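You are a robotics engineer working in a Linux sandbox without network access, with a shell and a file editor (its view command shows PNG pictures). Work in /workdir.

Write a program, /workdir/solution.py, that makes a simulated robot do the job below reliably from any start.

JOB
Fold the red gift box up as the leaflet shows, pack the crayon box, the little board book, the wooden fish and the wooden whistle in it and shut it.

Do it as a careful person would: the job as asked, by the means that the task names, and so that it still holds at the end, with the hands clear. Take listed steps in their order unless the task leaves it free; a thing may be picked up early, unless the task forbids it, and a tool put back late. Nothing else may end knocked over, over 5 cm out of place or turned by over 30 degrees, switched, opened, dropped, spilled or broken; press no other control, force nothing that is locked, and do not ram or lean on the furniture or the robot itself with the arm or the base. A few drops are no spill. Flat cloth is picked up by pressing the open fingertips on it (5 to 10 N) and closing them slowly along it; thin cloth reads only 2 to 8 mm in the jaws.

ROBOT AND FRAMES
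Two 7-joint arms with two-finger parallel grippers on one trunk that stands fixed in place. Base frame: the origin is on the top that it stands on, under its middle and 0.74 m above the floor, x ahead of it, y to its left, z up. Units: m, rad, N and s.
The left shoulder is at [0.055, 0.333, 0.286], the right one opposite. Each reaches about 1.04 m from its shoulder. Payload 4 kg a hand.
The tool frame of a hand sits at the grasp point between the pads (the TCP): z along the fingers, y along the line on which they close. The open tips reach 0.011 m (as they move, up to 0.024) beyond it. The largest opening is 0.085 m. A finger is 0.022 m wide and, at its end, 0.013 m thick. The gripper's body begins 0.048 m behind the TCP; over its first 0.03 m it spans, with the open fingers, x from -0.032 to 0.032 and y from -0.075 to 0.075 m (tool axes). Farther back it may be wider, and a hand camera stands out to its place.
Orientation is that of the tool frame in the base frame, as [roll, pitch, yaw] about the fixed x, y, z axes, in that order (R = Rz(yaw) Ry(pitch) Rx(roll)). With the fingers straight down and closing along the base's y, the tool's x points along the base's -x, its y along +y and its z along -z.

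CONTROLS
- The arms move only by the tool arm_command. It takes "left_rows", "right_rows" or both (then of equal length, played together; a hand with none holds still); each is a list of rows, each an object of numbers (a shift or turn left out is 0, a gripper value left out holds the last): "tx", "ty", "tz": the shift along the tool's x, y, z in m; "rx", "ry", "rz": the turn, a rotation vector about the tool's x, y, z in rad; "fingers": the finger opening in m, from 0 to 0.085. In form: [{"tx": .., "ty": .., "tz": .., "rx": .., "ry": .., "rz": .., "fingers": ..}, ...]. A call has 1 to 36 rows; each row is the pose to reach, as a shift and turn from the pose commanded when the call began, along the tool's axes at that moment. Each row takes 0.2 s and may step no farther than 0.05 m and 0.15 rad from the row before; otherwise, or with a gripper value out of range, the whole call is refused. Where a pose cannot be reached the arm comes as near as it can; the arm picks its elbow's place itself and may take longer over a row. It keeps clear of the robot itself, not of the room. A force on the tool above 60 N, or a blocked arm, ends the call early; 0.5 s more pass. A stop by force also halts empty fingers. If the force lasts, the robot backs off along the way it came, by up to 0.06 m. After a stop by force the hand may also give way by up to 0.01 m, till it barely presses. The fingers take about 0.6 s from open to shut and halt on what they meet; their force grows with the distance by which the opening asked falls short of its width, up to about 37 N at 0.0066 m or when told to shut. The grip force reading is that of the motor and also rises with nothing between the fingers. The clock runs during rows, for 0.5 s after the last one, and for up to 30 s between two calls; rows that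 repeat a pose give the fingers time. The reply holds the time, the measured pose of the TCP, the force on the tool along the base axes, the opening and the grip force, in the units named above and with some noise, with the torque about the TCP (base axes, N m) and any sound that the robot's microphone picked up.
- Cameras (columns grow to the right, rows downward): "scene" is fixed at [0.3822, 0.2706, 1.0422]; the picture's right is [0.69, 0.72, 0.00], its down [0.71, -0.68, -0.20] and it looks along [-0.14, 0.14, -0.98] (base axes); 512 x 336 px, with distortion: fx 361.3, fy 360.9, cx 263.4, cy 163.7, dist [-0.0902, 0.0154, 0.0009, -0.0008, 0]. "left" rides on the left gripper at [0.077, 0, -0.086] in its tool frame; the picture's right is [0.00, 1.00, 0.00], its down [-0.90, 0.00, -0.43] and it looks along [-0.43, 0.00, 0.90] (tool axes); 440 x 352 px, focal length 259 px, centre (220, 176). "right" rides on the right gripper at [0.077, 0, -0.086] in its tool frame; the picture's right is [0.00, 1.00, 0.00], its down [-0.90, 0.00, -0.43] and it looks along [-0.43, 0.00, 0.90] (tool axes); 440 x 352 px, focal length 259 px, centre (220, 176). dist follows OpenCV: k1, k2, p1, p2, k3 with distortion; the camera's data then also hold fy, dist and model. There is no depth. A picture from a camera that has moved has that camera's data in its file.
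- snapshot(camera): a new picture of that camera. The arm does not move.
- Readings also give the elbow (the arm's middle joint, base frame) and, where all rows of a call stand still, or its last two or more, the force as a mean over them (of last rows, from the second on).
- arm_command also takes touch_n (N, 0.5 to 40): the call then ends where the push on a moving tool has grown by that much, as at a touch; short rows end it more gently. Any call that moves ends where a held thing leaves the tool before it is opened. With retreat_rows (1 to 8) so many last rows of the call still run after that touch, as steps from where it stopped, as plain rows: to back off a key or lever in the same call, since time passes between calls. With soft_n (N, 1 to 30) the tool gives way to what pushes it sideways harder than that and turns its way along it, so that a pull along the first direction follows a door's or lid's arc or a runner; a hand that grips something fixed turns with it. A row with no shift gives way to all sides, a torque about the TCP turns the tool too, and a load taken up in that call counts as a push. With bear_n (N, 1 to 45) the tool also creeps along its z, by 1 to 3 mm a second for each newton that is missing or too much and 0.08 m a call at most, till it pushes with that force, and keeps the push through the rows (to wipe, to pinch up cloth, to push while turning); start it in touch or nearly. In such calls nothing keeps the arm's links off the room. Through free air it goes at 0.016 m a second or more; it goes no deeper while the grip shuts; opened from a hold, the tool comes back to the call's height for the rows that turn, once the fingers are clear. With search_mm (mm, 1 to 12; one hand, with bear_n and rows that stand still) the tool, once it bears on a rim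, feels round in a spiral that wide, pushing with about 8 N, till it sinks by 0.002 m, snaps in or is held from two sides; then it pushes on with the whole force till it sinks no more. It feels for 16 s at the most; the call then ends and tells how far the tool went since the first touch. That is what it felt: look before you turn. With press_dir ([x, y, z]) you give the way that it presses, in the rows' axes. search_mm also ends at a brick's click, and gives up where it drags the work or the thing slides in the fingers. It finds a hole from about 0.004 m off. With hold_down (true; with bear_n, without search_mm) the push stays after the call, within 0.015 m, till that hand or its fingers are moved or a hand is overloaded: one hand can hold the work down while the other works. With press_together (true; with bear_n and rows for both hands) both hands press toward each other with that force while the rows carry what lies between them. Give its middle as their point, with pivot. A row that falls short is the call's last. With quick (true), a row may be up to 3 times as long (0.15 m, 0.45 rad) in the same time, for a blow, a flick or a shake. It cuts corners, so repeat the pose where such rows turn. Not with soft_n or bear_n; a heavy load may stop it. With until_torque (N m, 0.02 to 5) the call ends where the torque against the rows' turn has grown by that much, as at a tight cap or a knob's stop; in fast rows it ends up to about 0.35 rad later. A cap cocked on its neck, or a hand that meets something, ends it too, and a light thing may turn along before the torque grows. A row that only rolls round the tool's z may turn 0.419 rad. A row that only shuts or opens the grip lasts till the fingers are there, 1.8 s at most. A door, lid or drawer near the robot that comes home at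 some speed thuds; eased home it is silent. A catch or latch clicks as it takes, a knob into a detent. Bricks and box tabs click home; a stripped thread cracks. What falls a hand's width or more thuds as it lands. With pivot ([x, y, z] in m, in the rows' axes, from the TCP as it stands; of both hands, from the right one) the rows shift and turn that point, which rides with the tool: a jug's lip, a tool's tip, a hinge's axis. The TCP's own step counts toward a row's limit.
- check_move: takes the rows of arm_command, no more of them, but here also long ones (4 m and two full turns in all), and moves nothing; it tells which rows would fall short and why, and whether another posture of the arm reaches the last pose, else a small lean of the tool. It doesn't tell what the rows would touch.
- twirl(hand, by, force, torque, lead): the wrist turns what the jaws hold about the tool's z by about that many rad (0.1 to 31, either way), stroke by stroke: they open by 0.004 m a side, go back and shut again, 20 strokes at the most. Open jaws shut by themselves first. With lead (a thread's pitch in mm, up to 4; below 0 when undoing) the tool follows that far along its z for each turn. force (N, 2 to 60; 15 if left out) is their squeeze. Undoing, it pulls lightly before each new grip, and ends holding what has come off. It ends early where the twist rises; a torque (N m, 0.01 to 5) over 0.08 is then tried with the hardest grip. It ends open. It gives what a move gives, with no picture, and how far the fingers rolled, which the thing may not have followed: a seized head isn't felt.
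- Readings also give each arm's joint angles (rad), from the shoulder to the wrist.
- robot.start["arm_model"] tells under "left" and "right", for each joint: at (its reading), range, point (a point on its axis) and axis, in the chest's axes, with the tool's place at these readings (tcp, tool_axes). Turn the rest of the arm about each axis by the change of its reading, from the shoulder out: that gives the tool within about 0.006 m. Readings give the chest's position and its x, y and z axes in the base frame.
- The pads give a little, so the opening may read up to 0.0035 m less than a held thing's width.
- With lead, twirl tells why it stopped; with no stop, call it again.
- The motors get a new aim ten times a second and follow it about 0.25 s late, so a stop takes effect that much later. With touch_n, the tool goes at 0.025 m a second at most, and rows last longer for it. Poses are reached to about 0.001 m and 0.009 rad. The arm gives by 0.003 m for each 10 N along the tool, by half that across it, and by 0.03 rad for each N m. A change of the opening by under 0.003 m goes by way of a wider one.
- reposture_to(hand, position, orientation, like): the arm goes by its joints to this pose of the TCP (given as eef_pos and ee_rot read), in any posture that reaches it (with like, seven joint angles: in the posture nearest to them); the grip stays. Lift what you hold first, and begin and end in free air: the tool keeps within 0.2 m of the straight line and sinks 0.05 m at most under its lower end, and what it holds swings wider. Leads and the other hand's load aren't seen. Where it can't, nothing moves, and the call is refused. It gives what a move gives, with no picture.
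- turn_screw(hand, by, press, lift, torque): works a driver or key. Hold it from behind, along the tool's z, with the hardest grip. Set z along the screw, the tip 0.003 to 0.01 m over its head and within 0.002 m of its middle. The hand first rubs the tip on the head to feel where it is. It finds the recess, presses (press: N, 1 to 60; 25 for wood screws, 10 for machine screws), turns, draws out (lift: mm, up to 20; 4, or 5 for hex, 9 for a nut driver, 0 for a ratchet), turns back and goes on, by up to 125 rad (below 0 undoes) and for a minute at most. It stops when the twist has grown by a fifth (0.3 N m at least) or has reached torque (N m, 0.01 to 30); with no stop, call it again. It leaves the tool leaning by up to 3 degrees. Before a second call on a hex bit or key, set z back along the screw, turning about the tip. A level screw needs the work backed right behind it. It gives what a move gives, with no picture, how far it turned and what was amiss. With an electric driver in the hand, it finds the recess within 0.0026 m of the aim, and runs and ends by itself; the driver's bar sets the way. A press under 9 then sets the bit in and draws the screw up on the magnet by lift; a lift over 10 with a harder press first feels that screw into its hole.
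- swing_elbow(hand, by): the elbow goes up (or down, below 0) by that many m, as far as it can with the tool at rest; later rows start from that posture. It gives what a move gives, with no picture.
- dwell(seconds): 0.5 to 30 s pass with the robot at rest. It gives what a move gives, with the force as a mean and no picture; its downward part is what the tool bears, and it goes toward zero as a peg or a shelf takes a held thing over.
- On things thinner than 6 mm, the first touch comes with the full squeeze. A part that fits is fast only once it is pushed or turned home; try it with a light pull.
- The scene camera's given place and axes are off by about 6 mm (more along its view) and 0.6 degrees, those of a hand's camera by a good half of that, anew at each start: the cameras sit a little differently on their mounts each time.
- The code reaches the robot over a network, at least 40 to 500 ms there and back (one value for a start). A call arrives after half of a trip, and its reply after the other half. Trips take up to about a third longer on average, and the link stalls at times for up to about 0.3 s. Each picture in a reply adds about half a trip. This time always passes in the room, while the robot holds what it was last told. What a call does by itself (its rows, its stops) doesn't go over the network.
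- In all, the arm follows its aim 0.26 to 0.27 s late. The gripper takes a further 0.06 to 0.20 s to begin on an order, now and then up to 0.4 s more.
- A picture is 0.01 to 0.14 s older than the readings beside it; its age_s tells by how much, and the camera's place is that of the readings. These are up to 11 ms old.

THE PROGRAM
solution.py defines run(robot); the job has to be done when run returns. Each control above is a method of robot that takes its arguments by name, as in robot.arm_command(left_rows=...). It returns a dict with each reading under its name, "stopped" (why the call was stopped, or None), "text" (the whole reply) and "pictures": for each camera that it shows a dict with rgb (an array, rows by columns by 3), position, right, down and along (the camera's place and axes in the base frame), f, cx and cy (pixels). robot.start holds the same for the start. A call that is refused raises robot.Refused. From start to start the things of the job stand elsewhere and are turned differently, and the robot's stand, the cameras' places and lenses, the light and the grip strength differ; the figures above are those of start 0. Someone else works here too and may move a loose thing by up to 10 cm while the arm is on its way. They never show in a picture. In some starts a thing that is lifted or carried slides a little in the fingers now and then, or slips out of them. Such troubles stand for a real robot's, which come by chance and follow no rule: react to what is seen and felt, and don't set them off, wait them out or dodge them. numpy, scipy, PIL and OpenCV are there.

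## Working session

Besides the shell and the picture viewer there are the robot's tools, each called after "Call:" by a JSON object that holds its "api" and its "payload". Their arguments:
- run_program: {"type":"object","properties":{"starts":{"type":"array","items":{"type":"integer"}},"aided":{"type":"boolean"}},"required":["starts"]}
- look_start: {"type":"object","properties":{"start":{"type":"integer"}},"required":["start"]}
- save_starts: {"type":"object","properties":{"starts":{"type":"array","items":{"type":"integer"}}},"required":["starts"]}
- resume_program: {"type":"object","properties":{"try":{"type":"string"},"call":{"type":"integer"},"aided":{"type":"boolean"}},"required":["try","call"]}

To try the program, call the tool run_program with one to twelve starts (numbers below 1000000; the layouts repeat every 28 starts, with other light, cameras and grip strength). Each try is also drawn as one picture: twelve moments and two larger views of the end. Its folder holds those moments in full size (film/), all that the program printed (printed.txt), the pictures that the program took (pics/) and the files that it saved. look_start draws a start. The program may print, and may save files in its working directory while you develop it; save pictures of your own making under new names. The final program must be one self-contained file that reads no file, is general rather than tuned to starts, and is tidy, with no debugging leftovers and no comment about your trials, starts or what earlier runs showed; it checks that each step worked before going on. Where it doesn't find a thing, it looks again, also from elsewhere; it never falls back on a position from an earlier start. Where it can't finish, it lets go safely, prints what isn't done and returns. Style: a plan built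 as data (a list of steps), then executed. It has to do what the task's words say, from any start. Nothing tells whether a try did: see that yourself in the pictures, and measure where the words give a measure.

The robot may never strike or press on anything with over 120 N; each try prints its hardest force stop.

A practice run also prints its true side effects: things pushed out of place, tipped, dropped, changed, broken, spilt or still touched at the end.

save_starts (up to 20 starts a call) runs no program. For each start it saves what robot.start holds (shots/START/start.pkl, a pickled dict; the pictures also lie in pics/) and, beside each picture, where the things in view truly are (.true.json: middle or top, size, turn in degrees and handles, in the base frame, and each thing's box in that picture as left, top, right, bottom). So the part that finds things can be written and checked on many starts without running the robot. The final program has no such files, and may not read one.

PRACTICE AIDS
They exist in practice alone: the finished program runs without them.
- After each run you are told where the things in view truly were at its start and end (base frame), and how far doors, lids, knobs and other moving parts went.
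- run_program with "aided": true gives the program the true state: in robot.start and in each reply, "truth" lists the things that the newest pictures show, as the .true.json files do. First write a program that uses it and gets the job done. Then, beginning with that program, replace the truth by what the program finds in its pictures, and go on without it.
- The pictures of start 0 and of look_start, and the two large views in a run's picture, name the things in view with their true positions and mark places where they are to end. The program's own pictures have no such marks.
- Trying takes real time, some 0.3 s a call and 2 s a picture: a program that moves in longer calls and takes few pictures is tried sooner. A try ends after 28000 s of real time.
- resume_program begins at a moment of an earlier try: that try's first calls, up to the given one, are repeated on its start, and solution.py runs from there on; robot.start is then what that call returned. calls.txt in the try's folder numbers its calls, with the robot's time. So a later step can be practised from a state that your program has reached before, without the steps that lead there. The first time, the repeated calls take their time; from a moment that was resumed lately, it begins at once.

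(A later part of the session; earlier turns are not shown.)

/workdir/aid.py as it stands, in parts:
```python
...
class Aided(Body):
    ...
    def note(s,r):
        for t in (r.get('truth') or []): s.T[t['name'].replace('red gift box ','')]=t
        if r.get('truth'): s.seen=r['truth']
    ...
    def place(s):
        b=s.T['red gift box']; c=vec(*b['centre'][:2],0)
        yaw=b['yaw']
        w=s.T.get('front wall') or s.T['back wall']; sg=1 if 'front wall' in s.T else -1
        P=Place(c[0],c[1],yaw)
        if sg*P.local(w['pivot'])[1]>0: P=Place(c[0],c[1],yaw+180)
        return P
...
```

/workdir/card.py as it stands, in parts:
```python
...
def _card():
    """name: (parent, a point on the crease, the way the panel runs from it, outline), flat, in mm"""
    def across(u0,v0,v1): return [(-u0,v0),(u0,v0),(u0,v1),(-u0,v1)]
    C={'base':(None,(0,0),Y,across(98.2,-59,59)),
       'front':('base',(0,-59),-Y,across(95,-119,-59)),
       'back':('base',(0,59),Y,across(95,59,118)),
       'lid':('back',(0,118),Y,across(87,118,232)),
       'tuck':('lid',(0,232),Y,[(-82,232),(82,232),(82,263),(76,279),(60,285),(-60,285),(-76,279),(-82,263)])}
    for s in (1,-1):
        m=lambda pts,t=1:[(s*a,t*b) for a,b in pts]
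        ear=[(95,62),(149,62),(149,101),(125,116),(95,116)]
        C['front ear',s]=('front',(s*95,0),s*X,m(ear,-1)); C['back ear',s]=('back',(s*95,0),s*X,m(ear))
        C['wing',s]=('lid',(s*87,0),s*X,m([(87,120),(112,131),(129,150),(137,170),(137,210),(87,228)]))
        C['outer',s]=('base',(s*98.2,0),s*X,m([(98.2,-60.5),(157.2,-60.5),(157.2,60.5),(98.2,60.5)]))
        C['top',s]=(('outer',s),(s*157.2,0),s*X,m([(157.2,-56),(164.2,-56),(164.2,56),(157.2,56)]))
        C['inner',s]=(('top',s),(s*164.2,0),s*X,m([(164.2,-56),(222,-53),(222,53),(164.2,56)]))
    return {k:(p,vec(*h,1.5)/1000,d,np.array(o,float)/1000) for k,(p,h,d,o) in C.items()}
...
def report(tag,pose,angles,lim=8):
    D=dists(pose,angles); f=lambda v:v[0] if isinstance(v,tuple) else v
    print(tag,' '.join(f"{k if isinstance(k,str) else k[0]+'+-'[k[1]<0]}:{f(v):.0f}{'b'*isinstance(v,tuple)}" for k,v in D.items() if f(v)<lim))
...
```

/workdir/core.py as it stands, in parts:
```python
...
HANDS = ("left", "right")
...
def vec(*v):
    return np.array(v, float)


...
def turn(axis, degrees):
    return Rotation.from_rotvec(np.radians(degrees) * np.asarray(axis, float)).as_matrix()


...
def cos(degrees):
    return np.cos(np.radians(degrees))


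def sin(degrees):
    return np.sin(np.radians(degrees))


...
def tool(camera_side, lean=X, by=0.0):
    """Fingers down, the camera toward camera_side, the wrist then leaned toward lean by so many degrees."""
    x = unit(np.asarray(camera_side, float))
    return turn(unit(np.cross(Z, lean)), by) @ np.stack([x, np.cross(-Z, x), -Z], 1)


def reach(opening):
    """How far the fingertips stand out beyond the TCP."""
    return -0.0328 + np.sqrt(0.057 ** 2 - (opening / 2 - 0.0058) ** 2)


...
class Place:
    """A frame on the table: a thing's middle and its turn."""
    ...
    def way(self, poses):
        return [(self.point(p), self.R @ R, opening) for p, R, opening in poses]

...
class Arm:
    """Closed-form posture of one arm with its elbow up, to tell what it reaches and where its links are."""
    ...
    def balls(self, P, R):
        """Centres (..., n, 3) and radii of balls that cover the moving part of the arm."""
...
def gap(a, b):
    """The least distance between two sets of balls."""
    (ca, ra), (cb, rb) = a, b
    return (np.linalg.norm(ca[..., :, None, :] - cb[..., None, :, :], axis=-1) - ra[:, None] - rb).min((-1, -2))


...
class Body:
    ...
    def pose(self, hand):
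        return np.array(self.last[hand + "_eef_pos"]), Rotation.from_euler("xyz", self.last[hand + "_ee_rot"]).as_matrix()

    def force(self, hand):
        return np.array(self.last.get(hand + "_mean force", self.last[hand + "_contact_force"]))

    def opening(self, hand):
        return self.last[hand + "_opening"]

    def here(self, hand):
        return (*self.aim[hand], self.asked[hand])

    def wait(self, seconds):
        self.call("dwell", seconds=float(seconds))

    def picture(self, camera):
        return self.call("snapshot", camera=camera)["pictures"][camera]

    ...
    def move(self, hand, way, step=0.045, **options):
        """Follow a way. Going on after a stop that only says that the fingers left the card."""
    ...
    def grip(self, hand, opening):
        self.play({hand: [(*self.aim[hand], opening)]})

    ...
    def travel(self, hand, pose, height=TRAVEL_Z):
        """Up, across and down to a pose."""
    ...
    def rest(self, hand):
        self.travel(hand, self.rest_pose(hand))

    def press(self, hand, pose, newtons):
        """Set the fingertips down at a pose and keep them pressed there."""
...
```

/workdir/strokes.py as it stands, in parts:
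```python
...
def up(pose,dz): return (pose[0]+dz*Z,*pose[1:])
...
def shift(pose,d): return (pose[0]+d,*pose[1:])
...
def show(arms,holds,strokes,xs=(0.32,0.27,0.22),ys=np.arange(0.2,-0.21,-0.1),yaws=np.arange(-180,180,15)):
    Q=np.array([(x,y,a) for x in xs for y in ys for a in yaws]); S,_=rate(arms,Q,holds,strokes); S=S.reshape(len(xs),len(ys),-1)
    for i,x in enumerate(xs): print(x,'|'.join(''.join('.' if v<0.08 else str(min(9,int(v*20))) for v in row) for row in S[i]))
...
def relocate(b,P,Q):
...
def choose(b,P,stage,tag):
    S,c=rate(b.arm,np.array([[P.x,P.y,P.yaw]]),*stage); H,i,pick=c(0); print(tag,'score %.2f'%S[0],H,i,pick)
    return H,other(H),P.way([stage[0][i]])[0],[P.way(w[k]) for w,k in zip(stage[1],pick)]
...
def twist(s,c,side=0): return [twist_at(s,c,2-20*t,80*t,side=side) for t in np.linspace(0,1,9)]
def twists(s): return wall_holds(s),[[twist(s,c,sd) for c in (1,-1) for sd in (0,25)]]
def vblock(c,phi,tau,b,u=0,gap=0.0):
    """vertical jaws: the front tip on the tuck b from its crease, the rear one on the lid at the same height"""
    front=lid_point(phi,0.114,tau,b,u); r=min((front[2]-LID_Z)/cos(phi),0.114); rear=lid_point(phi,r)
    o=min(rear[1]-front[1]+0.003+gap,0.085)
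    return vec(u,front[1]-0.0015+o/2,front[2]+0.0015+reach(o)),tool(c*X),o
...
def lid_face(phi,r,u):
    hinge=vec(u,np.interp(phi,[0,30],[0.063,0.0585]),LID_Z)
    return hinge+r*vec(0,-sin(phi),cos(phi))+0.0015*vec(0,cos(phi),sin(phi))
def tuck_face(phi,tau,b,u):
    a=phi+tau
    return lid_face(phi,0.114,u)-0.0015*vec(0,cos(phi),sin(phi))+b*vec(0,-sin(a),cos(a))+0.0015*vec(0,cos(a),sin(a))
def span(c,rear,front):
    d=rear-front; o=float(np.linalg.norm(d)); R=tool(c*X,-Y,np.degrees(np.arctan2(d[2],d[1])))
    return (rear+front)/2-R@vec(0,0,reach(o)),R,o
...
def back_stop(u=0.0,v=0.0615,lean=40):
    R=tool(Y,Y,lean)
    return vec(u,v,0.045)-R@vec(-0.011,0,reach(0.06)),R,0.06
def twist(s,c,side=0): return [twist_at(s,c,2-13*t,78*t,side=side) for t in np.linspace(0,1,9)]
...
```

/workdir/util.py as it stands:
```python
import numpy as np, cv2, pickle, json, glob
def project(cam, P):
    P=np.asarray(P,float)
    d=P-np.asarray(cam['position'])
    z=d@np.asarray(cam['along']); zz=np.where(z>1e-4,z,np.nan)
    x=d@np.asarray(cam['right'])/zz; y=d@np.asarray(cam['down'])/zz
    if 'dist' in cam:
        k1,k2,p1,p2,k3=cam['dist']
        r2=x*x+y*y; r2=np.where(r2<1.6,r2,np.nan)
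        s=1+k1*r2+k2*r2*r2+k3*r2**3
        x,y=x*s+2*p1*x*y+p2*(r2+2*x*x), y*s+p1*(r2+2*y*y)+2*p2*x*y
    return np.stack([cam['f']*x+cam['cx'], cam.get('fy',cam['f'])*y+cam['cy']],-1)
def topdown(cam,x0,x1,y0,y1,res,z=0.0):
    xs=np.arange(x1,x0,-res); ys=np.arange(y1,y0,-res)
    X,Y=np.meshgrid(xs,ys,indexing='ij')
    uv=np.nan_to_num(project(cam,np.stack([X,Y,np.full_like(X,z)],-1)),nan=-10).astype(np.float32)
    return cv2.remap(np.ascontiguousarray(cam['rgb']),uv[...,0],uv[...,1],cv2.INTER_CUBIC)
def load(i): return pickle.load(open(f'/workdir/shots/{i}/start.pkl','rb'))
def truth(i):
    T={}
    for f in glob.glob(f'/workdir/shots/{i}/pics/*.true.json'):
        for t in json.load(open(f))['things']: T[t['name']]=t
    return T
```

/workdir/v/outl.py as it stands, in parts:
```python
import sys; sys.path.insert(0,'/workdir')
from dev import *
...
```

```bash
cd /workdir
cat >> strokes.py <<'E'
def vswing(s,c):
    u=s*0.03
    return [span(c,lid_face(p,0.114-a,u),tuck_face(p,t,b,u)) for p,t,a,b in ((0,114,.014,.035),(10,115,.024,.035),(20,116,.04,.035),(30,117,.054,.035),(42,118,.066,.034),(52,118,.072,.033),(60,118,.074,.032),(66,117,.074,.031),(72,114,.074,.029))]
def vshut(s,c):
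    u=s*0.03
    return [span(c,lid_face(p,r,u),lid_face(p,r,u)+o*vec(0,-cos(l),-sin(l))) for p,r,o,l in ((73,.042,.078,4),(74,.05,.085,0),(80,.058,.085,0),(85,.062,.085,0),(90,.062,.085,0),(93,.062,.085,0))]
E
sed -i 's/o=float(np.linalg.norm(d));/o=min(float(np.linalg.norm(d)),OPEN);/' strokes.py
cat > solution.py <<'E'
import sys; sys.path.insert(0,'/workdir')
from aid import *
from strokes import *
def ang(b):
    return ' '.join('%s=%d'%(k,round(b.T[n]['now'])) for k,n in (('bw','back wall'),('lid','lid'),('tuck','tuck flap'),('rw','right lid wing'),('lw','left lid wing')) if n in b.T and any(t is b.T[n] for t in b.seen))
def run(robot):
    b=Aided(robot); P=Place(0.316,-0.111,-30); s=1; H,L='left','right'
    def rep(t,L):
        B=b.T['red gift box']; print(f'[{b.n}] {t} o={b.opening(L):.4f} g={b.last[L+"_finger_force"]:.0f} F',(P.R.T@b.force(L)).round(1),ang(b),B['centre'][:2],B['yaw'],B['tilt'])
    c=np.sign((P.R.T@b.pose(L)[1])[0,0]); w=P.way([vblock(c,0,112,.035,s*.03)])[0]; b.aim[L]=w[:2]; b.asked[L]=w[2]
    b.move(H,[shift(b.here(H),P.R@vec(-0.02,-0.05,0.01)),shift(b.here(H),P.R@vec(-0.14,-0.06,0.06))]); rep('alone',L)
    for i,w in enumerate(P.way(vswing(s,c)+vshut(s,c))):
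        b.move(L,[w],step=0.01); rep(i,L)
        if i in (8,10,14): b.picture(L)
    b.wait(10); rep('held',L); b.move(L,[up(b.here(L),0.008)],step=0.005); rep('up',L); b.move(L,[up(b.here(L),0.05)]); rep('up',L); b.picture(L)
    b.wait(20); rep('later',L)
    b.rest(L); b.rest(H); b.picture('scene'); rep('rest',L)
E
python -c "
from strokes import *
for w in vswing(1,1)+vshut(1,1): print(w[0].round(4),w[1][:,2].round(2),round(w[2],4))"
```

```text
[0.03   0.0482 0.1841] [ 0.   -0.03 -1.  ] 0.0341
[0.03   0.0327 0.1744] [ 0.   -0.13 -0.99] 0.0355
[0.03   0.0226 0.158 ] [ 0.   -0.3  -0.95] 0.0425
[0.03   0.0124 0.1413] [ 0.   -0.34 -0.94] 0.0517
[0.03   0.0034 0.1234] [ 0.   -0.27 -0.96] 0.0606
[ 0.03   -0.0032  0.1101] [ 0.   -0.17 -0.99] 0.0658
[ 0.03   -0.0082  0.1005] [ 0.   -0.06 -1.  ] 0.0676
[ 0.03   -0.012   0.0937] [ 0.    0.03 -1.  ] 0.0681
[ 0.03   -0.0155  0.0867] [ 0.    0.11 -0.99] 0.0697
[ 0.03   -0.0211  0.085 ] [ 0.    0.07 -1.  ] 0.078
[ 0.03   -0.0316  0.0865] [ 0.  0. -1.] 0.085
[ 0.03   -0.0409  0.0829] [ 0.  0. -1.] 0.085
[ 0.03   -0.0456  0.0782] [ 0.  0. -1.] 0.085
[ 0.03   -0.046   0.0728] [ 0.  0. -1.] 0.085
[ 0.03   -0.046   0.0696] [ 0.  0. -1.] 0.085
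```

Call:
{"api": "resume_program", "payload": {"try": "035_start24", "call": 290, "aided": true}}

```text
start 24: the program ran to its end; ended at 788 s after 27 calls; force stops 0; side effects: none; picture: runs/040_start24/film.png
truly, at the start (base frame, m): red gift box middle [0.237, -0.106, 0.002], turned 101.0 degrees; crayon box middle [0.267, 0.136, 0.009], turned -35.0 degrees; red gift box inside top [0.234, -0.107, 0.003], turned 101.0 degrees; little board book middle [0.087, 0.101, 0.009], turned -121.0 degrees; wooden fish middle [0.274, 0.302, 0.009], turned 110.0 degrees; wooden whistle middle [-0.005, 0.179, 0.009], turned -171.0 degrees; red gift box front wall middle [0.324, -0.089, 0.002], turned to 0.0 degrees (shut 90.0, open 0.0); red gift box left front ear middle [0.347, -0.207, 0.002], turned to -0.0 degrees (shut 90.0, open 0.0); red gift box right front ear middle [0.299, 0.03, 0.002], turned to -0.0 degrees (shut 90.0, open 0.0); red gift box left outer wall middle [0.263, -0.231, 0.002], turned to -0.0 degrees (shut 90.0, open 0.0); red gift box left wall top middle [0.269, -0.264, 0.002], turned to 0.0 degrees (shut 90.0, open 0.0); red gift box right outer wall middle [0.212, 0.02, 0.002], turned to -0.0 degrees (shut 90.0, open 0.0); red gift box left inner wall middle [0.276, -0.295, 0.002], turned to 0.0 degrees (shut 90.0, open 0.0); red gift box right wall top middle [0.206, 0.052, 0.002], turned to -0.0 degrees (shut 90.0, open 0.0); red gift box back wall middle [0.151, -0.123, 0.002], turned to -0.0 degrees (shut 90.0, open 0.0); red gift box right inner wall middle [0.199, 0.083, 0.002], turned to 0.0 degrees (shut 90.0, open 0.0)
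truly, at the end (base frame, m): red gift box middle [0.304, -0.131, 0.002], turned -30.0 degrees; crayon box middle [0.267, 0.136, 0.009], turned -35.0 degrees; red gift box inside top [0.306, -0.127, 0.003], turned -30.0 degrees; little board book middle [0.087, 0.101, 0.009], turned -121.0 degrees; wooden fish middle [0.274, 0.302, 0.009], turned 110.0 degrees; wooden whistle middle [-0.005, 0.179, 0.009], turned -171.0 degrees; red gift box tuck flap middle [0.274, -0.181, 0.118], turned to 60.2 degrees (shut 90.0, open 0.0); red gift box right wall top middle [0.386, -0.178, 0.061], turned to 81.1 degrees (shut 90.0, open 0.0); red gift box front wall middle [0.274, -0.182, 0.031], turned to 90.1 degrees (shut 90.0, open 0.0); red gift box right outer wall middle [0.389, -0.18, 0.031], turned to 89.6 degrees (shut 90.0, open 0.0); small candle middle [0.185, -0.805, 0.036], turned 90.0 degrees; red gift box lid middle [0.31, -0.121, 0.095], turned to 52.4 degrees (shut 90.0, open 0.0); pillar middle [0.125, -0.815, 0.083], turned 90.0 degrees
truly, parts that move: red gift box front wall turns from 90 (shut) to 0 (open) degrees: 0 at the start, 0 to 90.1 on the way, 90.1 at the end; red gift box left front ear turns from 90 (shut) to 0 (open) degrees: -0 at the start, -0 to 89.5 on the way, 89.5 at the end; red gift box right front ear turns from 90 (shut) to 0 (open) degrees: -0 at the start, -0 to -0 on the way, -0 at the end; red gift box left outer wall turns from 90 (shut) to 0 (open) degrees: -0 at the start, -0 to 89.6 on the way, 89.6 at the end; red gift box left wall top turns from 90 (shut) to 0 (open) degrees: 0 at the start, 0 to 83.4 on the way, 82.9 at the end; red gift box right outer wall turns from 90 (shut) to 0 (open) degrees: -0 at the start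, -0 to 89.6 on the way, 89.6 at the end; red gift box left inner wall turns from 90 (shut) to 0 (open) degrees: 0 at the start, 0 to 96.3 on the way, 96.3 at the end; red gift box right wall top turns from 90 (shut) to 0 (open) degrees: -0 at the start, -0 to 81.1 on the way, 81.1 at the end
[1] alone o=0.0362 g=2 F [-0.8 -0.1  5.4] bw=84 lid=14 tuck=106 rw=98 [0.316, -0.111] -30.0 0
[2] 0 o=0.0345 g=2 F [ 1.7 -0.7  6.1] bw=84 lid=13 tuck=112 rw=98 [0.316, -0.111] -30.0 0
[3] 1 o=0.0361 g=2 F [ 0.7 -0.9  6.5] bw=88 lid=19 tuck=114 rw=98 [0.316, -0.111] -30.0 0
[4] 2 o=0.0574 g=1 F [ 0.4 -0.   2. ] bw=90 lid=16 tuck=105 rw=98 [0.315, -0.111] -30.0 0
[5] 3 o=0.0543 g=10 F [-0.7  0.8  9.1] bw=91 lid=19 tuck=116 rw=98 [0.313, -0.114] -30.0 0
[6] 4 o=0.0635 g=12 F [-1.2 -1.5 16.6] bw=91 lid=27 tuck=116 rw=98 [0.313, -0.114] -30.0 0
[7] 5 o=0.0705 g=16 F [-2.3  3.  14.3] bw=91 lid=24 tuck=116 rw=98 [0.312, -0.116] -30.0 0
[8] 6 o=0.0712 g=11 F [-0.6  0.2 19.2] bw=91 lid=32 tuck=116 rw=98 [0.312, -0.117] -30.0 0
[9] 7 o=0.0715 g=12 F [-1.1 -2.9 24.3] bw=91 lid=37 tuck=116 rw=98 [0.312, -0.117] -30.0 0
[10] 8 o=0.0738 g=13 F [-1.1 -3.7 24.1] bw=91 lid=44 tuck=114 rw=98 [0.313, -0.116] -30.0 1
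[12] 9 o=0.0815 g=2 F [-0.5 -1.1  4.7] bw=91 lid=60 tuck=104 rw=98 [0.313, -0.114] -30.0 0
[13] 10 o=0.0858 g=0 F [0.5 1.8 6.3] bw=91 lid=60 tuck=96 rw=98 [0.31, -0.122] -30.0 0
[15] 11 o=0.0858 g=0 F [0.7 2.2 5.6] bw=91 lid=67 tuck=89 rw=98 [0.306, -0.127] -30.0 0
[16] 12 o=0.0858 g=0 F [-0.4  1.6  4.6] bw=91 lid=76 tuck=77 rw=98 [0.305, -0.129] -30.0 0
[17] 13 o=0.0852 g=0 F [-0.6  1.3  6.8] bw=91 lid=84 tuck=66 rw=98 [0.305, -0.13] -30.0 0
[18] 14 o=0.0861 g=2 F [-1.   3.1  9.7] bw=91 lid=84 tuck=62 rw=98 [0.305, -0.13] -30.0 0
[20] held o=0.0861 g=2 F [-1.   2.5  9.9] bw=91 lid=85 tuck=60 rw=98 [0.305, -0.13] -30.0 0
[21] up o=0.0852 g=0 F [0.1 0.2 1.1] bw=91 lid=80 tuck=60 rw=98 [0.304, -0.131] -30.0 0
[22] up o=0.0852 g=0 F [-0.3 -0.2  0.3] bw=91 lid=52 tuck=60 rw=98 [0.304, -0.131] -30.0 0
[24] later o=0.0852 g=0 F [0. 0. 0.] bw=91 lid=52 tuck=60 rw=98 [0.304, -0.131] -30.0 0
[27] rest o=0.0852 g=0 F [-0.3 -0.4  0.2] lid=52 tuck=60 rw=98 [0.304, -0.131] -30.0 0
```

```bash
cd /workdir
cat >> strokes.py <<'E'
def rim_hold(s,lean=25,v=0.0):
    R=tool(s*X,s*X,lean)
    return vec(s*0.094,v,0.0615+0.0057*sin(lean)/cos(lean))-R@vec(-0.011,0,reach(0.06)),R,0.06
def vee(c,u,phi,tau,b,o):
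    front=tuck_face(phi,tau,b,u); p=lid_face(phi,0,u); d=lid_face(phi,1,u)-p
    r=(front-p)@d; h=np.linalg.norm(front-p-r*d)
    return span(c,p+d*(r-np.sqrt(max(o*o-h*h,0))),front)[:2]+(o,)
def vform(s,c):
    u=s*0.03; out=[]
    for t,lean in ((20,0),(40,0),(60,0),(80,-4),(95,-10)):
        R=tool(c*X,-Y,lean); out.append((tuck_face(-6,t,0.035,u)+turn(X,lean)@Y*0.02-R@vec(0,0,reach(0.04)),R,0.04))
    return out+[vee(c,u,-4,112,0.036,0.04)]
def vswing(s,c):
    return [vee(c,s*0.03,*w) for w in ((0,112,.036,.04),(15,112,.036,.04),(30,112,.036,.04),(42,113,.035,.05),(52,114,.034,.05),(60,114,.033,.05),(66,113,.032,.05),(72,110,.03,.05))]
def vshut(s,c):
    u=s*0.03
    return [span(c,lid_face(p,0.064,u),lid_face(p,0.064,u)+o*vec(0,-cos(l),-sin(l)))[:2]+(o,) for p,o,l in ((73,.062,5),(74,.075,0),(80,.075,0),(85,.075,0),(90,.075,0),(93,.075,0))]
def closing(s):
    return [rim_hold(-s,l) for l in (25,35)],[[twist(s,c,sd) for sd in (0,25) for c in (1,-1)],[vform(s,c)+vswing(s,c)+vshut(s,c) for c in (1,-1)]]
E
cat > t1.py <<'E'
from strokes import *; from card import *; from util import *
A={'front':90,'back':88,'lid':-9,'tuck':78}
for s in (1,-1): A.update({('front ear',s):90,('back ear',s):90,('outer',s):90,('top',s):90,('inner',s):90,('wing',s):90})
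for l in (0,30,60,90): report('hold',rim_hold(1),{**A,'lid':l,'tuck':110},15)
for w in vform(1,1)+vswing(1,1)+vshut(1,1): print(w[0].round(4),w[1][:,2].round(2),round(w[2],4))
st=load(24); arms={h:Arm(st,h) for h in HANDS}
print('     '+'|'.join(['-180  -90   0     90    ']*5))
show(arms,*closing(1))
E
python t1.py
```

```text
hold front ear+:4 back ear+:3 wing+:8 outer+:1 top+:0 inner+:4
hold lid:13 tuck:14 front ear+:4 back ear+:3 wing+:5 outer+:1 top+:0 inner+:4
hold lid:10 front ear+:4 back ear+:3 wing+:5 outer+:1 top+:0 inner+:4
hold lid:7 front ear+:4 back ear+:3 wing+:6 outer+:1 top+:0 inner+:4
[0.03   0.0879 0.2306] [ 0.  0. -1.] 0.04
[0.03   0.0766 0.2261] [ 0.  0. -1.] 0.04
[0.03   0.0675 0.2181] [ 0.  0. -1.] 0.04
[0.03   0.0632 0.2059] [ 0.   -0.07 -1.  ] 0.04
[0.03   0.0635 0.1946] [ 0.   -0.17 -0.98] 0.04
[0.03   0.065  0.1731] [ 0.   -0.52 -0.85] 0.04
[0.03   0.0572 0.173 ] [ 0.   -0.46 -0.89] 0.04
[0.03   0.026  0.1676] [ 0.   -0.22 -0.98] 0.04
[ 0.03   -0.0028  0.155 ] [ 0.    0.04 -1.  ] 0.04
[ 0.03   -0.0073  0.1329] [ 0.   -0.08 -1.  ] 0.05
[ 0.03   -0.0174  0.1204] [ 0.    0.06 -1.  ] 0.05
[ 0.03   -0.0242  0.1098] [ 0.    0.18 -0.98] 0.05
[ 0.03   -0.029   0.1016] [ 0.    0.26 -0.97] 0.05
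[ 0.03   -0.0336  0.0936] [ 0.    0.33 -0.94] 0.05
[ 0.03   -0.0347  0.0962] [ 0.    0.09 -1.  ] 0.062
[ 0.03   -0.0401  0.0942] [ 0.  0. -1.] 0.075
[ 0.03   -0.0418  0.0877] [ 0.  0. -1.] 0.075
[ 0.03   -0.0426  0.0821] [ 0.  0. -1.] 0.075
[ 0.03   -0.043   0.0766] [ 0.  0. -1.] 0.075
[ 0.03   -0.043   0.0732] [ 0.  0. -1.] 0.075
     -180  -90   0     90    |-180  -90   0     90    |-180  -90   0     90    |-180  -90   0     90    |-180  -90   0     90    
0.32 ....................1321|...................1.35.|..3.....................|1351....................|.321....................
0.27 ........................|........................|........................|.2......................|........................
0.22 ........................|........................|........................|........................|........................
```

```bash
cd /workdir && cat >> strokes.py <<'E'
def vform(s,c):
    u=s*0.03; R=tool(c*X)
    return [(tuck_face(-6,t,0.034,u)+Y*0.018-R@vec(0,0,reach(0.036)),R,0.036) for t in (20,40,60,80,95)]+[vee(c,u,-4,112,0.0345,0.036)]
def vswing(s,c):
    return [vee(c,s*0.03,*w) for w in ((0,112,.0345,.036),(15,112,.0345,.036),(30,112,.036,.042),(42,113,.035,.05),(52,114,.034,.05),(60,114,.033,.05),(66,113,.032,.05),(72,110,.03,.05))]
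def closing(s):
    return [rim_hold(-s,l) for l in (25,35)],[[vform(s,c)+vswing(s,c)+vshut(s,c) for c in (1,-1)]]
E
cat > t1.py <<'E'
from strokes import *; from card import *; from util import *
for w in vform(1,1)[3:]+vswing(1,1)[:4]: print(w[0].round(4),w[1][:,2].round(2),round(w[2],4))
st=load(24); arms={h:Arm(st,h) for h in HANDS}
print('     '+'|'.join(['-180  -90   0     90    ']*5))
show(arms,*closing(1))
print(); show(arms,*twists(1))
E
python t1.py
```

```text
[0.03   0.0606 0.2076] [ 0.  0. -1.] 0.036
[0.03   0.0589 0.1988] [ 0.  0. -1.] 0.036
[0.03   0.0632 0.179 ] [ 0.   -0.39 -0.92] 0.036
[0.03   0.0549 0.1788] [ 0.   -0.32 -0.95] 0.036
[0.03   0.0223 0.1726] [ 0.   -0.07 -1.  ] 0.036
[3.00e-02 1.00e-04 1.53e-01] [ 0.   -0.04 -1.  ] 0.042
[ 0.03   -0.0073  0.1329] [ 0.   -0.08 -1.  ] 0.05
     -180  -90   0     90    |-180  -90   0     90    |-180  -90   0     90    |-180  -90   0     90    |-180  -90   0     90    
0.32 ....444.............2321|..26661...........246553|.599962...........23354.|156542............1.13..|.321....................
0.27 ........................|..12..............11.12.|.56433................2.|.3433...................|........................
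0.22 ........................|........................|.3......................|..2.....................|........................

0.32 .............443244442..|.........24564..24443...|..3.......48883..45442..|2.........488851.36764.3|.........26852...257741.
0.27 .............44454334...|..........3456223444....|...........5885.35433...|.2.........5785.13555...|..........332.....242...
0.22 .............45532222...|...........334343342....|...........247223322....|...........2343...23....|.1......................
```

```bash
cd /workdir && cat > solution.py <<'E'
import sys; sys.path.insert(0,'/workdir')
from aid import *
from strokes import *
def ang(b):
    return ' '.join('%s=%d'%(k,round(b.T[n]['now'])) for k,n in (('bw','back wall'),('lid','lid'),('tuck','tuck flap'),('rw','right lid wing'),('lw','left lid wing')) if n in b.T and any(t is b.T[n] for t in b.seen))
def run(robot):
    b=Aided(robot); P=Place(0.316,-0.111,-30); s=-1; H,L='left','right'
    def rep(t,L):
        B=b.T['red gift box']; print(f'[{b.n}] {t} o={b.opening(L):.4f} g={b.last[L+"_finger_force"]:.0f} F',(P.R.T@b.force(L)).round(1),ang(b),B['centre'][:2],B['yaw'],B['tilt'])
    b.rest(L); b.grip(H,0.03); b.rest(H)
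    P=relocate(b,P,(0.316,-0.02,-42))
    H,L,hp,(way,)=choose(b,P,closing(s),'closing')
    b.travel(H,shift(hp,P.R@vec(-s*0.03,0,0.03))); b.move(H,[up(hp,0.01)]); b.press(H,hp,22); rep('held',H)
    b.travel(L,up(way[0],0.02)); b.picture(L)
    for i,w in enumerate(way):
        b.move(L,[w],step=0.01); rep(i,L)
        if i in (13,15,19): b.picture(L)
    b.wait(10); rep('held',L); b.move(L,[up(b.here(L),0.008)],step=0.005); rep('up',L); b.move(L,[up(b.here(L),0.05)]); rep('up',L); b.picture(L)
    b.wait(20); rep('later',L)
    b.rest(L); b.move(H,[shift(hp,P.R@vec(-s*0.03,0,0.03))]); b.rest(H); b.picture('scene'); rep('rest',L)
E
python mock.py -24
```

```text
closing score 0.44 right 1 [0]

calls 48
```

Call:
{"api": "resume_program", "payload": {"try": "035_start24", "call": 278, "aided": true}}

```text
start 24: the program ran to its end; ended at 816 s after 49 calls; force stops 0; side effects: none; picture: runs/041_start24/film.png
truly, at the start (base frame, m): red gift box middle [0.237, -0.106, 0.002], turned 101.0 degrees; crayon box middle [0.267, 0.136, 0.009], turned -35.0 degrees; red gift box inside top [0.234, -0.107, 0.003], turned 101.0 degrees; little board book middle [0.087, 0.101, 0.009], turned -121.0 degrees; wooden fish middle [0.274, 0.302, 0.009], turned 110.0 degrees; wooden whistle middle [-0.005, 0.179, 0.009], turned -171.0 degrees; red gift box front wall middle [0.324, -0.089, 0.002], turned to 0.0 degrees (shut 90.0, open 0.0); red gift box left front ear middle [0.347, -0.207, 0.002], turned to -0.0 degrees (shut 90.0, open 0.0); red gift box right front ear middle [0.299, 0.03, 0.002], turned to -0.0 degrees (shut 90.0, open 0.0); red gift box left outer wall middle [0.263, -0.231, 0.002], turned to -0.0 degrees (shut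 90.0, open 0.0); red gift box left wall top middle [0.269, -0.264, 0.002], turned to 0.0 degrees (shut 90.0, open 0.0); red gift box right outer wall middle [0.212, 0.02, 0.002], turned to -0.0 degrees (shut 90.0, open 0.0); red gift box left inner wall middle [0.276, -0.295, 0.002], turned to 0.0 degrees (shut 90.0, open 0.0); red gift box right wall top middle [0.206, 0.052, 0.002], turned to -0.0 degrees (shut 90.0, open 0.0); red gift box back wall middle [0.151, -0.123, 0.002], turned to -0.0 degrees (shut 90.0, open 0.0); red gift box right inner wall middle [0.199, 0.083, 0.002], turned to 0.0 degrees (shut 90.0, open 0.0)
truly, at the end (base frame, m): crayon box middle [0.27, 0.144, 0.009], turned -26.0 degrees; little board book middle [0.087, 0.101, 0.009], turned -121.0 degrees; wooden fish middle [0.274, 0.302, 0.009], turned 110.0 degrees; wooden whistle middle [-0.005, 0.179, 0.009], turned -171.0 degrees; small candle middle [0.185, -0.805, 0.036], turned 90.0 degrees; pillar middle [0.125, -0.815, 0.083], turned 90.0 degrees
truly, parts that move: red gift box front wall turns from 90 (shut) to 0 (open) degrees: 0 at the start, 0 to 91.3 on the way, 91.3 at the end; red gift box left front ear turns from 90 (shut) to 0 (open) degrees: -0 at the start, -0 to -0 on the way, -0 at the end; red gift box right front ear turns from 90 (shut) to 0 (open) degrees: -0 at the start, -0 to -0 on the way, -0 at the end; red gift box left outer wall turns from 90 (shut) to 0 (open) degrees: -0 at the start, -0 to -0 on the way, -0 at the end; red gift box left wall top turns from 90 (shut) to 0 (open) degrees: 0 at the start, 0 to 83.4 on the way, 83.2 at the end; red gift box right outer wall turns from 90 (shut) to 0 (open) degrees: -0 at the start, -0 to 90.4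 on the way, 89.6 at the end; red gift box left inner wall turns from 90 (shut) to 0 (open) degrees: 0 at the start, 0 to 96.1 on the way, 96.1 at the end; red gift box right wall top turns from 90 (shut) to 0 (open) degrees: -0 at the start, -0 to 81.1 on the way, 81.1 at the end
closing score 0.44 right 1 [0]
[14] held o=0.0619 g=6 F [ 0.8 -0.9 15.6] bw=84 lid=-1 tuck=38 rw=98 [0.314, -0.019] -41.0 1
[17] 0 o=0.0356 g=0 F [0.9 0.3 0.4] bw=84 lid=2 tuck=38 rw=98 lw=96 [0.313, -0.019] -41.0 2
[18] 1 o=0.0356 g=0 F [0.1 0.6 0.9] bw=84 lid=6 tuck=40 rw=98 lw=96 [0.313, -0.019] -41.0 1
[19] 2 o=0.0356 g=0 F [ 0.8 -0.3  2.1] bw=84 lid=9 tuck=48 rw=98 lw=96 [0.313, -0.019] -41.0 1
[20] 3 o=0.0360 g=0 F [-0.6 -0.   4.9] bw=84 lid=10 tuck=63 rw=98 lw=96 [0.313, -0.019] -41.0 1
[21] 4 o=0.0360 g=1 F [-0.8 -1.3  7.1] bw=84 lid=10 tuck=80 rw=98 lw=96 [0.313, -0.019] -41.0 1
[22] 5 o=0.0364 g=2 F [-1.7 -0.7  7.7] bw=84 lid=12 tuck=103 rw=98 lw=96 [0.313, -0.019] -41.0 0
[23] 6 o=0.0364 g=2 F [-2.2 -0.2  7.8] bw=84 lid=15 tuck=106 rw=98 lw=96 [0.314, -0.018] -41.0 0
[24] 7 o=0.0364 g=2 F [-0.4 -1.3  4.6] bw=84 lid=31 tuck=102 rw=98 lw=96 [0.314, -0.018] -41.0 0
[25] 8 o=0.0425 g=2 F [ 1.7 -2.1  4.2] lid=47 tuck=96 rw=98 lw=96 [0.314, -0.018] -41.0 0
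[26] 9 o=0.0503 g=3 F [ 0.5 -3.6  4.8] lid=58 tuck=91 rw=98 lw=96 [0.314, -0.018] -42.0 0
[27] 10 o=0.0503 g=2 F [ 1.4 -3.3  1.8] lid=68 tuck=86 rw=98 lw=96 [0.316, -0.016] -42.0 1
[28] 11 o=0.0498 g=1 F [ 1.8 -1.6  1.7] lid=76 tuck=83 rw=98 lw=96 [0.316, -0.016] -43.0 2
[30] 12 o=0.0498 g=2 F [-0.7 -3.2  6.5] lid=85 tuck=68 rw=98 lw=96 [0.316, -0.013] -45.0 7
[31] 13 o=0.0498 g=1 F [-0.5 -0.   1.4] lid=81 tuck=65 rw=98 lw=96 [0.322, -0.004] -42.0 0
[33] 14 o=0.0619 g=1 F [-0.1 -0.3  1.6] lid=81 tuck=57 rw=98 lw=96 [0.321, -0.004] -42.0 0
[34] 15 o=0.0749 g=0 F [-0.3 -0.3  1.1] lid=79 tuck=57 rw=98 lw=96 [0.32, -0.004] -42.0 0
[36] 16 o=0.0749 g=1 F [-0.6  0.2  2. ] lid=84 tuck=57 rw=98 lw=96 [0.32, -0.004] -42.0 0
[37] 17 o=0.0749 g=0 F [ 0.1 -0.1  2.1] lid=88 tuck=52 rw=98 lw=96 [0.321, -0.004] -42.0 0
[38] 18 o=0.0758 g=3 F [-1.9  0.   5.9] lid=87 tuck=46 rw=98 lw=96 [0.321, -0.004] -42.0 0
[39] 19 o=0.0772 g=5 F [-2.8  2.6 11. ] lid=87 tuck=45 rw=98 lw=96 [0.321, -0.004] -42.0 0
[41] held o=0.0772 g=5 F [-2.5  2.5 10.2] lid=87 tuck=43 rw=98 lw=96 [0.321, -0.004] -42.0 0
[42] up o=0.0753 g=0 F [-0.9 -0.4  1.5] lid=86 tuck=44 rw=98 lw=96 [0.321, -0.004] -42.0 0
[43] up o=0.0753 g=0 F [ 0.3 -0.2  0.3] lid=54 tuck=45 rw=98 lw=96 [0.316, -0.006] -41.0 0
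[45] later o=0.0753 g=0 F [-0.  -0.1  0. ] lid=54 tuck=45 rw=98 lw=96 [0.316, -0.006] -41.0 0
[49] rest o=0.0853 g=0 F [-0.7 -0.3 -0.2]  [0.316, -0.006] -41.0 0
```

```bash
cd /workdir
cat > solution.py <<'E'
import sys; sys.path.insert(0,'/workdir')
from aid import *
from strokes import *
def ang(b):
    return ' '.join('%s=%d'%(k,round(b.T[n]['now'])) for k,n in (('bw','back wall'),('lid','lid'),('tuck','tuck flap')) if n in b.T and any(t is b.T[n] for t in b.seen))
def run(robot):
    b=Aided(robot); P=Place(0.316,-0.111,-30); s=1; H,L='left','right'
    def rep(t,L):
        B=b.T['red gift box']; print(f'[{b.n}] {t} o={b.opening(L):.4f} F',(P.R.T@b.force(L)).round(1),ang(b),B['centre'][:2],B['yaw'],B['tilt'])
    c=np.sign((P.R.T@b.pose(L)[1])[0,0]); b.asked[H]=0.0; b.asked[L]=0.036
    b.move(L,P.way([vee(c,0.03,-4,120,0.0335,0.036)]),step=0.01); rep('deep',L); b.wait(5)
    b.move(L,P.way(vform(s,c)[3:1:-1])+[up(P.way(vform(s,c))[2],0.04)],step=0.01); rep('let go',L)
    b.rest(L); b.grip(H,0.03); b.rest(H)
    P=relocate(b,P,(0.315,-0.04,-10)); s=0; c=1
    stop,away=P.way([back_stop(v=0.061),back_stop(v=0.1)])
    b.travel(H,shift(away,P.R@vec(0,0.02,0.02))); b.move(H,[away])
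    way=P.way(vform(s,c)[2:])
    b.travel(L,up(way[0],0.02)); b.picture(L)
    for i,w in enumerate(way):
        b.move(L,[w],step=0.01); rep(i,L)
    for i,w in enumerate(P.way(vswing(s,c)+vshut(s,c))):
        b.move(L,[w],step=0.01); rep(i,L)
        if i==1: b.move(H,[stop],step=0.02)
        if i in (7,9,13): b.picture(L)
    b.wait(10); rep('held',L); b.move(L,[up(b.here(L),0.008)],step=0.005); rep('up',L); b.move(L,[up(b.here(L),0.05)]); rep('up',L); b.picture(L)
    b.wait(20); rep('later',L)
    b.move(H,[away]); b.rest(L); b.rest(H); b.picture('scene'); rep('rest',L)
E
```

```text
(no output)
```

Call:
{"api": "resume_program", "payload": {"try": "035_start24", "call": 287, "aided": true}}

```text
start 24: the program ran to its end; ended at 834 s after 48 calls; force stops 0; side effects: none; picture: runs/042_start24/film.png
truly, at the start (base frame, m): red gift box middle [0.237, -0.106, 0.002], turned 101.0 degrees; crayon box middle [0.267, 0.136, 0.009], turned -35.0 degrees; red gift box inside top [0.234, -0.107, 0.003], turned 101.0 degrees; little board book middle [0.087, 0.101, 0.009], turned -121.0 degrees; wooden fish middle [0.274, 0.302, 0.009], turned 110.0 degrees; wooden whistle middle [-0.005, 0.179, 0.009], turned -171.0 degrees; red gift box front wall middle [0.324, -0.089, 0.002], turned to 0.0 degrees (shut 90.0, open 0.0); red gift box left front ear middle [0.347, -0.207, 0.002], turned to -0.0 degrees (shut 90.0, open 0.0); red gift box right front ear middle [0.299, 0.03, 0.002], turned to -0.0 degrees (shut 90.0, open 0.0); red gift box left outer wall middle [0.263, -0.231, 0.002], turned to -0.0 degrees (shut 90.0, open 0.0); red gift box left wall top middle [0.269, -0.264, 0.002], turned to 0.0 degrees (shut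 90.0, open 0.0); red gift box right outer wall middle [0.212, 0.02, 0.002], turned to -0.0 degrees (shut 90.0, open 0.0); red gift box left inner wall middle [0.276, -0.295, 0.002], turned to 0.0 degrees (shut 90.0, open 0.0); red gift box right wall top middle [0.206, 0.052, 0.002], turned to -0.0 degrees (shut 90.0, open 0.0); red gift box back wall middle [0.151, -0.123, 0.002], turned to -0.0 degrees (shut 90.0, open 0.0); red gift box right inner wall middle [0.199, 0.083, 0.002], turned to 0.0 degrees (shut 90.0, open 0.0)
truly, at the end (base frame, m): red gift box middle [0.312, -0.046, 0.002], turned -10.0 degrees; crayon box middle [0.267, 0.136, 0.009], turned -35.0 degrees; red gift box inside top [0.313, -0.042, 0.003], turned -10.0 degrees; little board book middle [0.087, 0.101, 0.009], turned -121.0 degrees; wooden fish middle [0.274, 0.302, 0.009], turned 110.0 degrees; wooden whistle middle [-0.005, 0.179, 0.009], turned -171.0 degrees; small candle middle [0.185, -0.805, 0.036], turned 90.0 degrees
truly, parts that move: red gift box front wall turns from 90 (shut) to 0 (open) degrees: 0 at the start, 0 to 90.2 on the way, 89.1 at the end; red gift box left front ear turns from 90 (shut) to 0 (open) degrees: -0 at the start, -0 to 89.5 on the way, 89.5 at the end; red gift box right front ear turns from 90 (shut) to 0 (open) degrees: -0 at the start, -0 to 89.5 on the way, 89.5 at the end; red gift box left outer wall turns from 90 (shut) to 0 (open) degrees: -0 at the start, -0 to 89.6 on the way, 89.6 at the end; red gift box left wall top turns from 90 (shut) to 0 (open) degrees: 0 at the start, 0 to 83.4 on the way, 83.1 at the end; red gift box right outer wall turns from 90 (shut) to 0 (open) degrees: -0 at the start, -0 to 89.6 on the way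, 89.6 at the end; red gift box left inner wall turns from 90 (shut) to 0 (open) degrees: 0 at the start, 0 to 96.2 on the way, 96.2 at the end; red gift box right wall top turns from 90 (shut) to 0 (open) degrees: -0 at the start, -0 to 81.1 on the way, 81.1 at the end
[1] deep o=0.0371 F [ 0.3 -1.3 11.4] lid=10 tuck=116 [0.316, -0.111] -30.0 0
[3] let go o=0.0357 F [-0.3  0.2  0. ] bw=84 lid=2 tuck=68 [0.316, -0.111] -30.0 0
[18] 0 o=0.0362 F [0.1 0.1 0.3] bw=84 lid=2 tuck=68 [0.313, -0.039] -10.0 0
[19] 1 o=0.0362 F [-1.1 -0.2  0.7] bw=84 lid=3 tuck=80 [0.313, -0.039] -10.0 0
[20] 2 o=0.0364 F [-1.  -0.4  2.6] bw=84 lid=3 tuck=92 [0.313, -0.039] -10.0 0
SHORT ['right hand out of reach, approached as far as the arm can: row 2 (row 2: the arm would meet the other arm; short by 0.006 m and 0.105 rad)']
[21] 3 o=0.0364 F [-0.3 -0.7  2.1] bw=84 lid=4 tuck=99 [0.313, -0.039] -10.0 0
SHORT ['right hand out of reach, approached as far as the arm can: row 1 (row 1: the arm would meet the other arm; short by 0.006 m and 0.07 rad)']
[22] 0 o=0.0364 F [ 0.6 -0.6  4. ] bw=84 lid=4 tuck=100 [0.313, -0.039] -10.0 0
[23] 1 o=0.0357 F [ 0.3 -0.1  2.4] bw=87 lid=12 tuck=112 [0.313, -0.039] -10.0 0
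[25] 2 o=0.0424 F [ 0.7 -1.2  4.6] bw=91 lid=25 tuck=115 [0.313, -0.043] -10.0 0
[26] 3 o=0.0516 F [-0.4 -0.8  6.8] bw=91 lid=35 tuck=115 [0.312, -0.043] -10.0 0
[27] 4 o=0.0516 F [-0.1 -0.9  5.1] bw=91 lid=45 tuck=116 [0.312, -0.043] -10.0 0
[28] 5 o=0.0516 F [-0.3 -0.1  5. ] bw=91 lid=55 tuck=116 [0.313, -0.042] -10.0 0
[29] 6 o=0.0516 F [ 1.5 -0.1  3.9] bw=91 lid=61 tuck=115 [0.313, -0.041] -10.0 0
[30] 7 o=0.0519 F [0.8 1.4 3. ] bw=91 lid=67 tuck=114 [0.312, -0.042] -10.0 0
[32] 8 o=0.0625 F [-0.2  0.2  4.1] bw=91 lid=69 tuck=103 [0.312, -0.042] -10.0 0
[33] 9 o=0.0748 F [0.7 0.7 0.3] bw=91 lid=73 tuck=102 [0.312, -0.046] -11.0 0
[35] 10 o=0.0751 F [0.6 0.9 3.4] bw=91 lid=74 tuck=102 [0.312, -0.046] -11.0 0
[36] 11 o=0.0751 F [ 1.2 -0.3  3.7] bw=91 lid=81 tuck=98 [0.312, -0.046] -11.0 0
[37] 12 o=0.0751 F [-0.2 -0.1  4.5] bw=91 lid=86 tuck=93 [0.312, -0.046] -11.0 0
[38] 13 o=0.0751 F [ 0.2 -0.1  3.2] bw=91 lid=91 tuck=89 [0.312, -0.046] -11.0 0
[40] held o=0.0751 F [ 0.1 -0.5  4. ] bw=91 lid=91 tuck=89 [0.312, -0.046] -10.0 0
[41] up o=0.0746 F [ 0.1  0.3 -0.8] bw=91 lid=91 tuck=89 [0.312, -0.046] -10.0 0
[42] up o=0.0746 F [-0.2 -0.2 -1.2] bw=91 lid=91 tuck=89 [0.312, -0.046] -10.0 0
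[44] later o=0.0746 F [-0.  0. -0.] bw=91 lid=91 tuck=89 [0.312, -0.046] -10.0 0
[48] rest o=0.0851 F [ 0.   0.4 -0.1]  [0.312, -0.046] -10.0 0
```

```bash
cd /workdir
cp runs/042_start24/solution.py v/lid042.py; python -c "
import glob,cv2,numpy as np
f=[x for x in sorted(glob.glob('runs/042_start24/pics/*.png'))]; print(f)
ims=[cv2.resize(cv2.imread(x),(440,352)) for x in f]
cv2.imwrite('v/a.png',np.vstack([np.hstack(ims[:3]),np.hstack(ims[3:6])]))
from strokes import *; from util import *
st=load(24); arms={h:Arm(st,h) for h in HANDS}; P=Place(0.315,-0.04,-10)
h=P.way([back_stop(v=0.1)])[0]; hb=arms['left'].balls(*h[:2])
print([round(float(gap(arms['right'].balls(*w[:2]),hb)),3) for w in P.way(vform(0,1)+vswing(0,1)[:2])])
h=P.way([back_stop(v=0.061)])[0]; hb=arms['left'].balls(*h[:2])
print([round(float(gap(arms['right'].balls(*w[:2]),hb)),3) for w in P.way(vswing(0,1)[1:4])])
"
```

```text
['runs/042_start24/pics/361_right.png', 'runs/042_start24/pics/375_right.png', 'runs/042_start24/pics/378_right.png', 'runs/042_start24/pics/384_right.png', 'runs/042_start24/pics/388_right.png', 'runs/042_start24/pics/394_scene.png']
[0.046, 0.045, 0.042, 0.035, 0.029, -0.003, 0.006, 0.041]
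[0.006, 0.021, 0.019]
```

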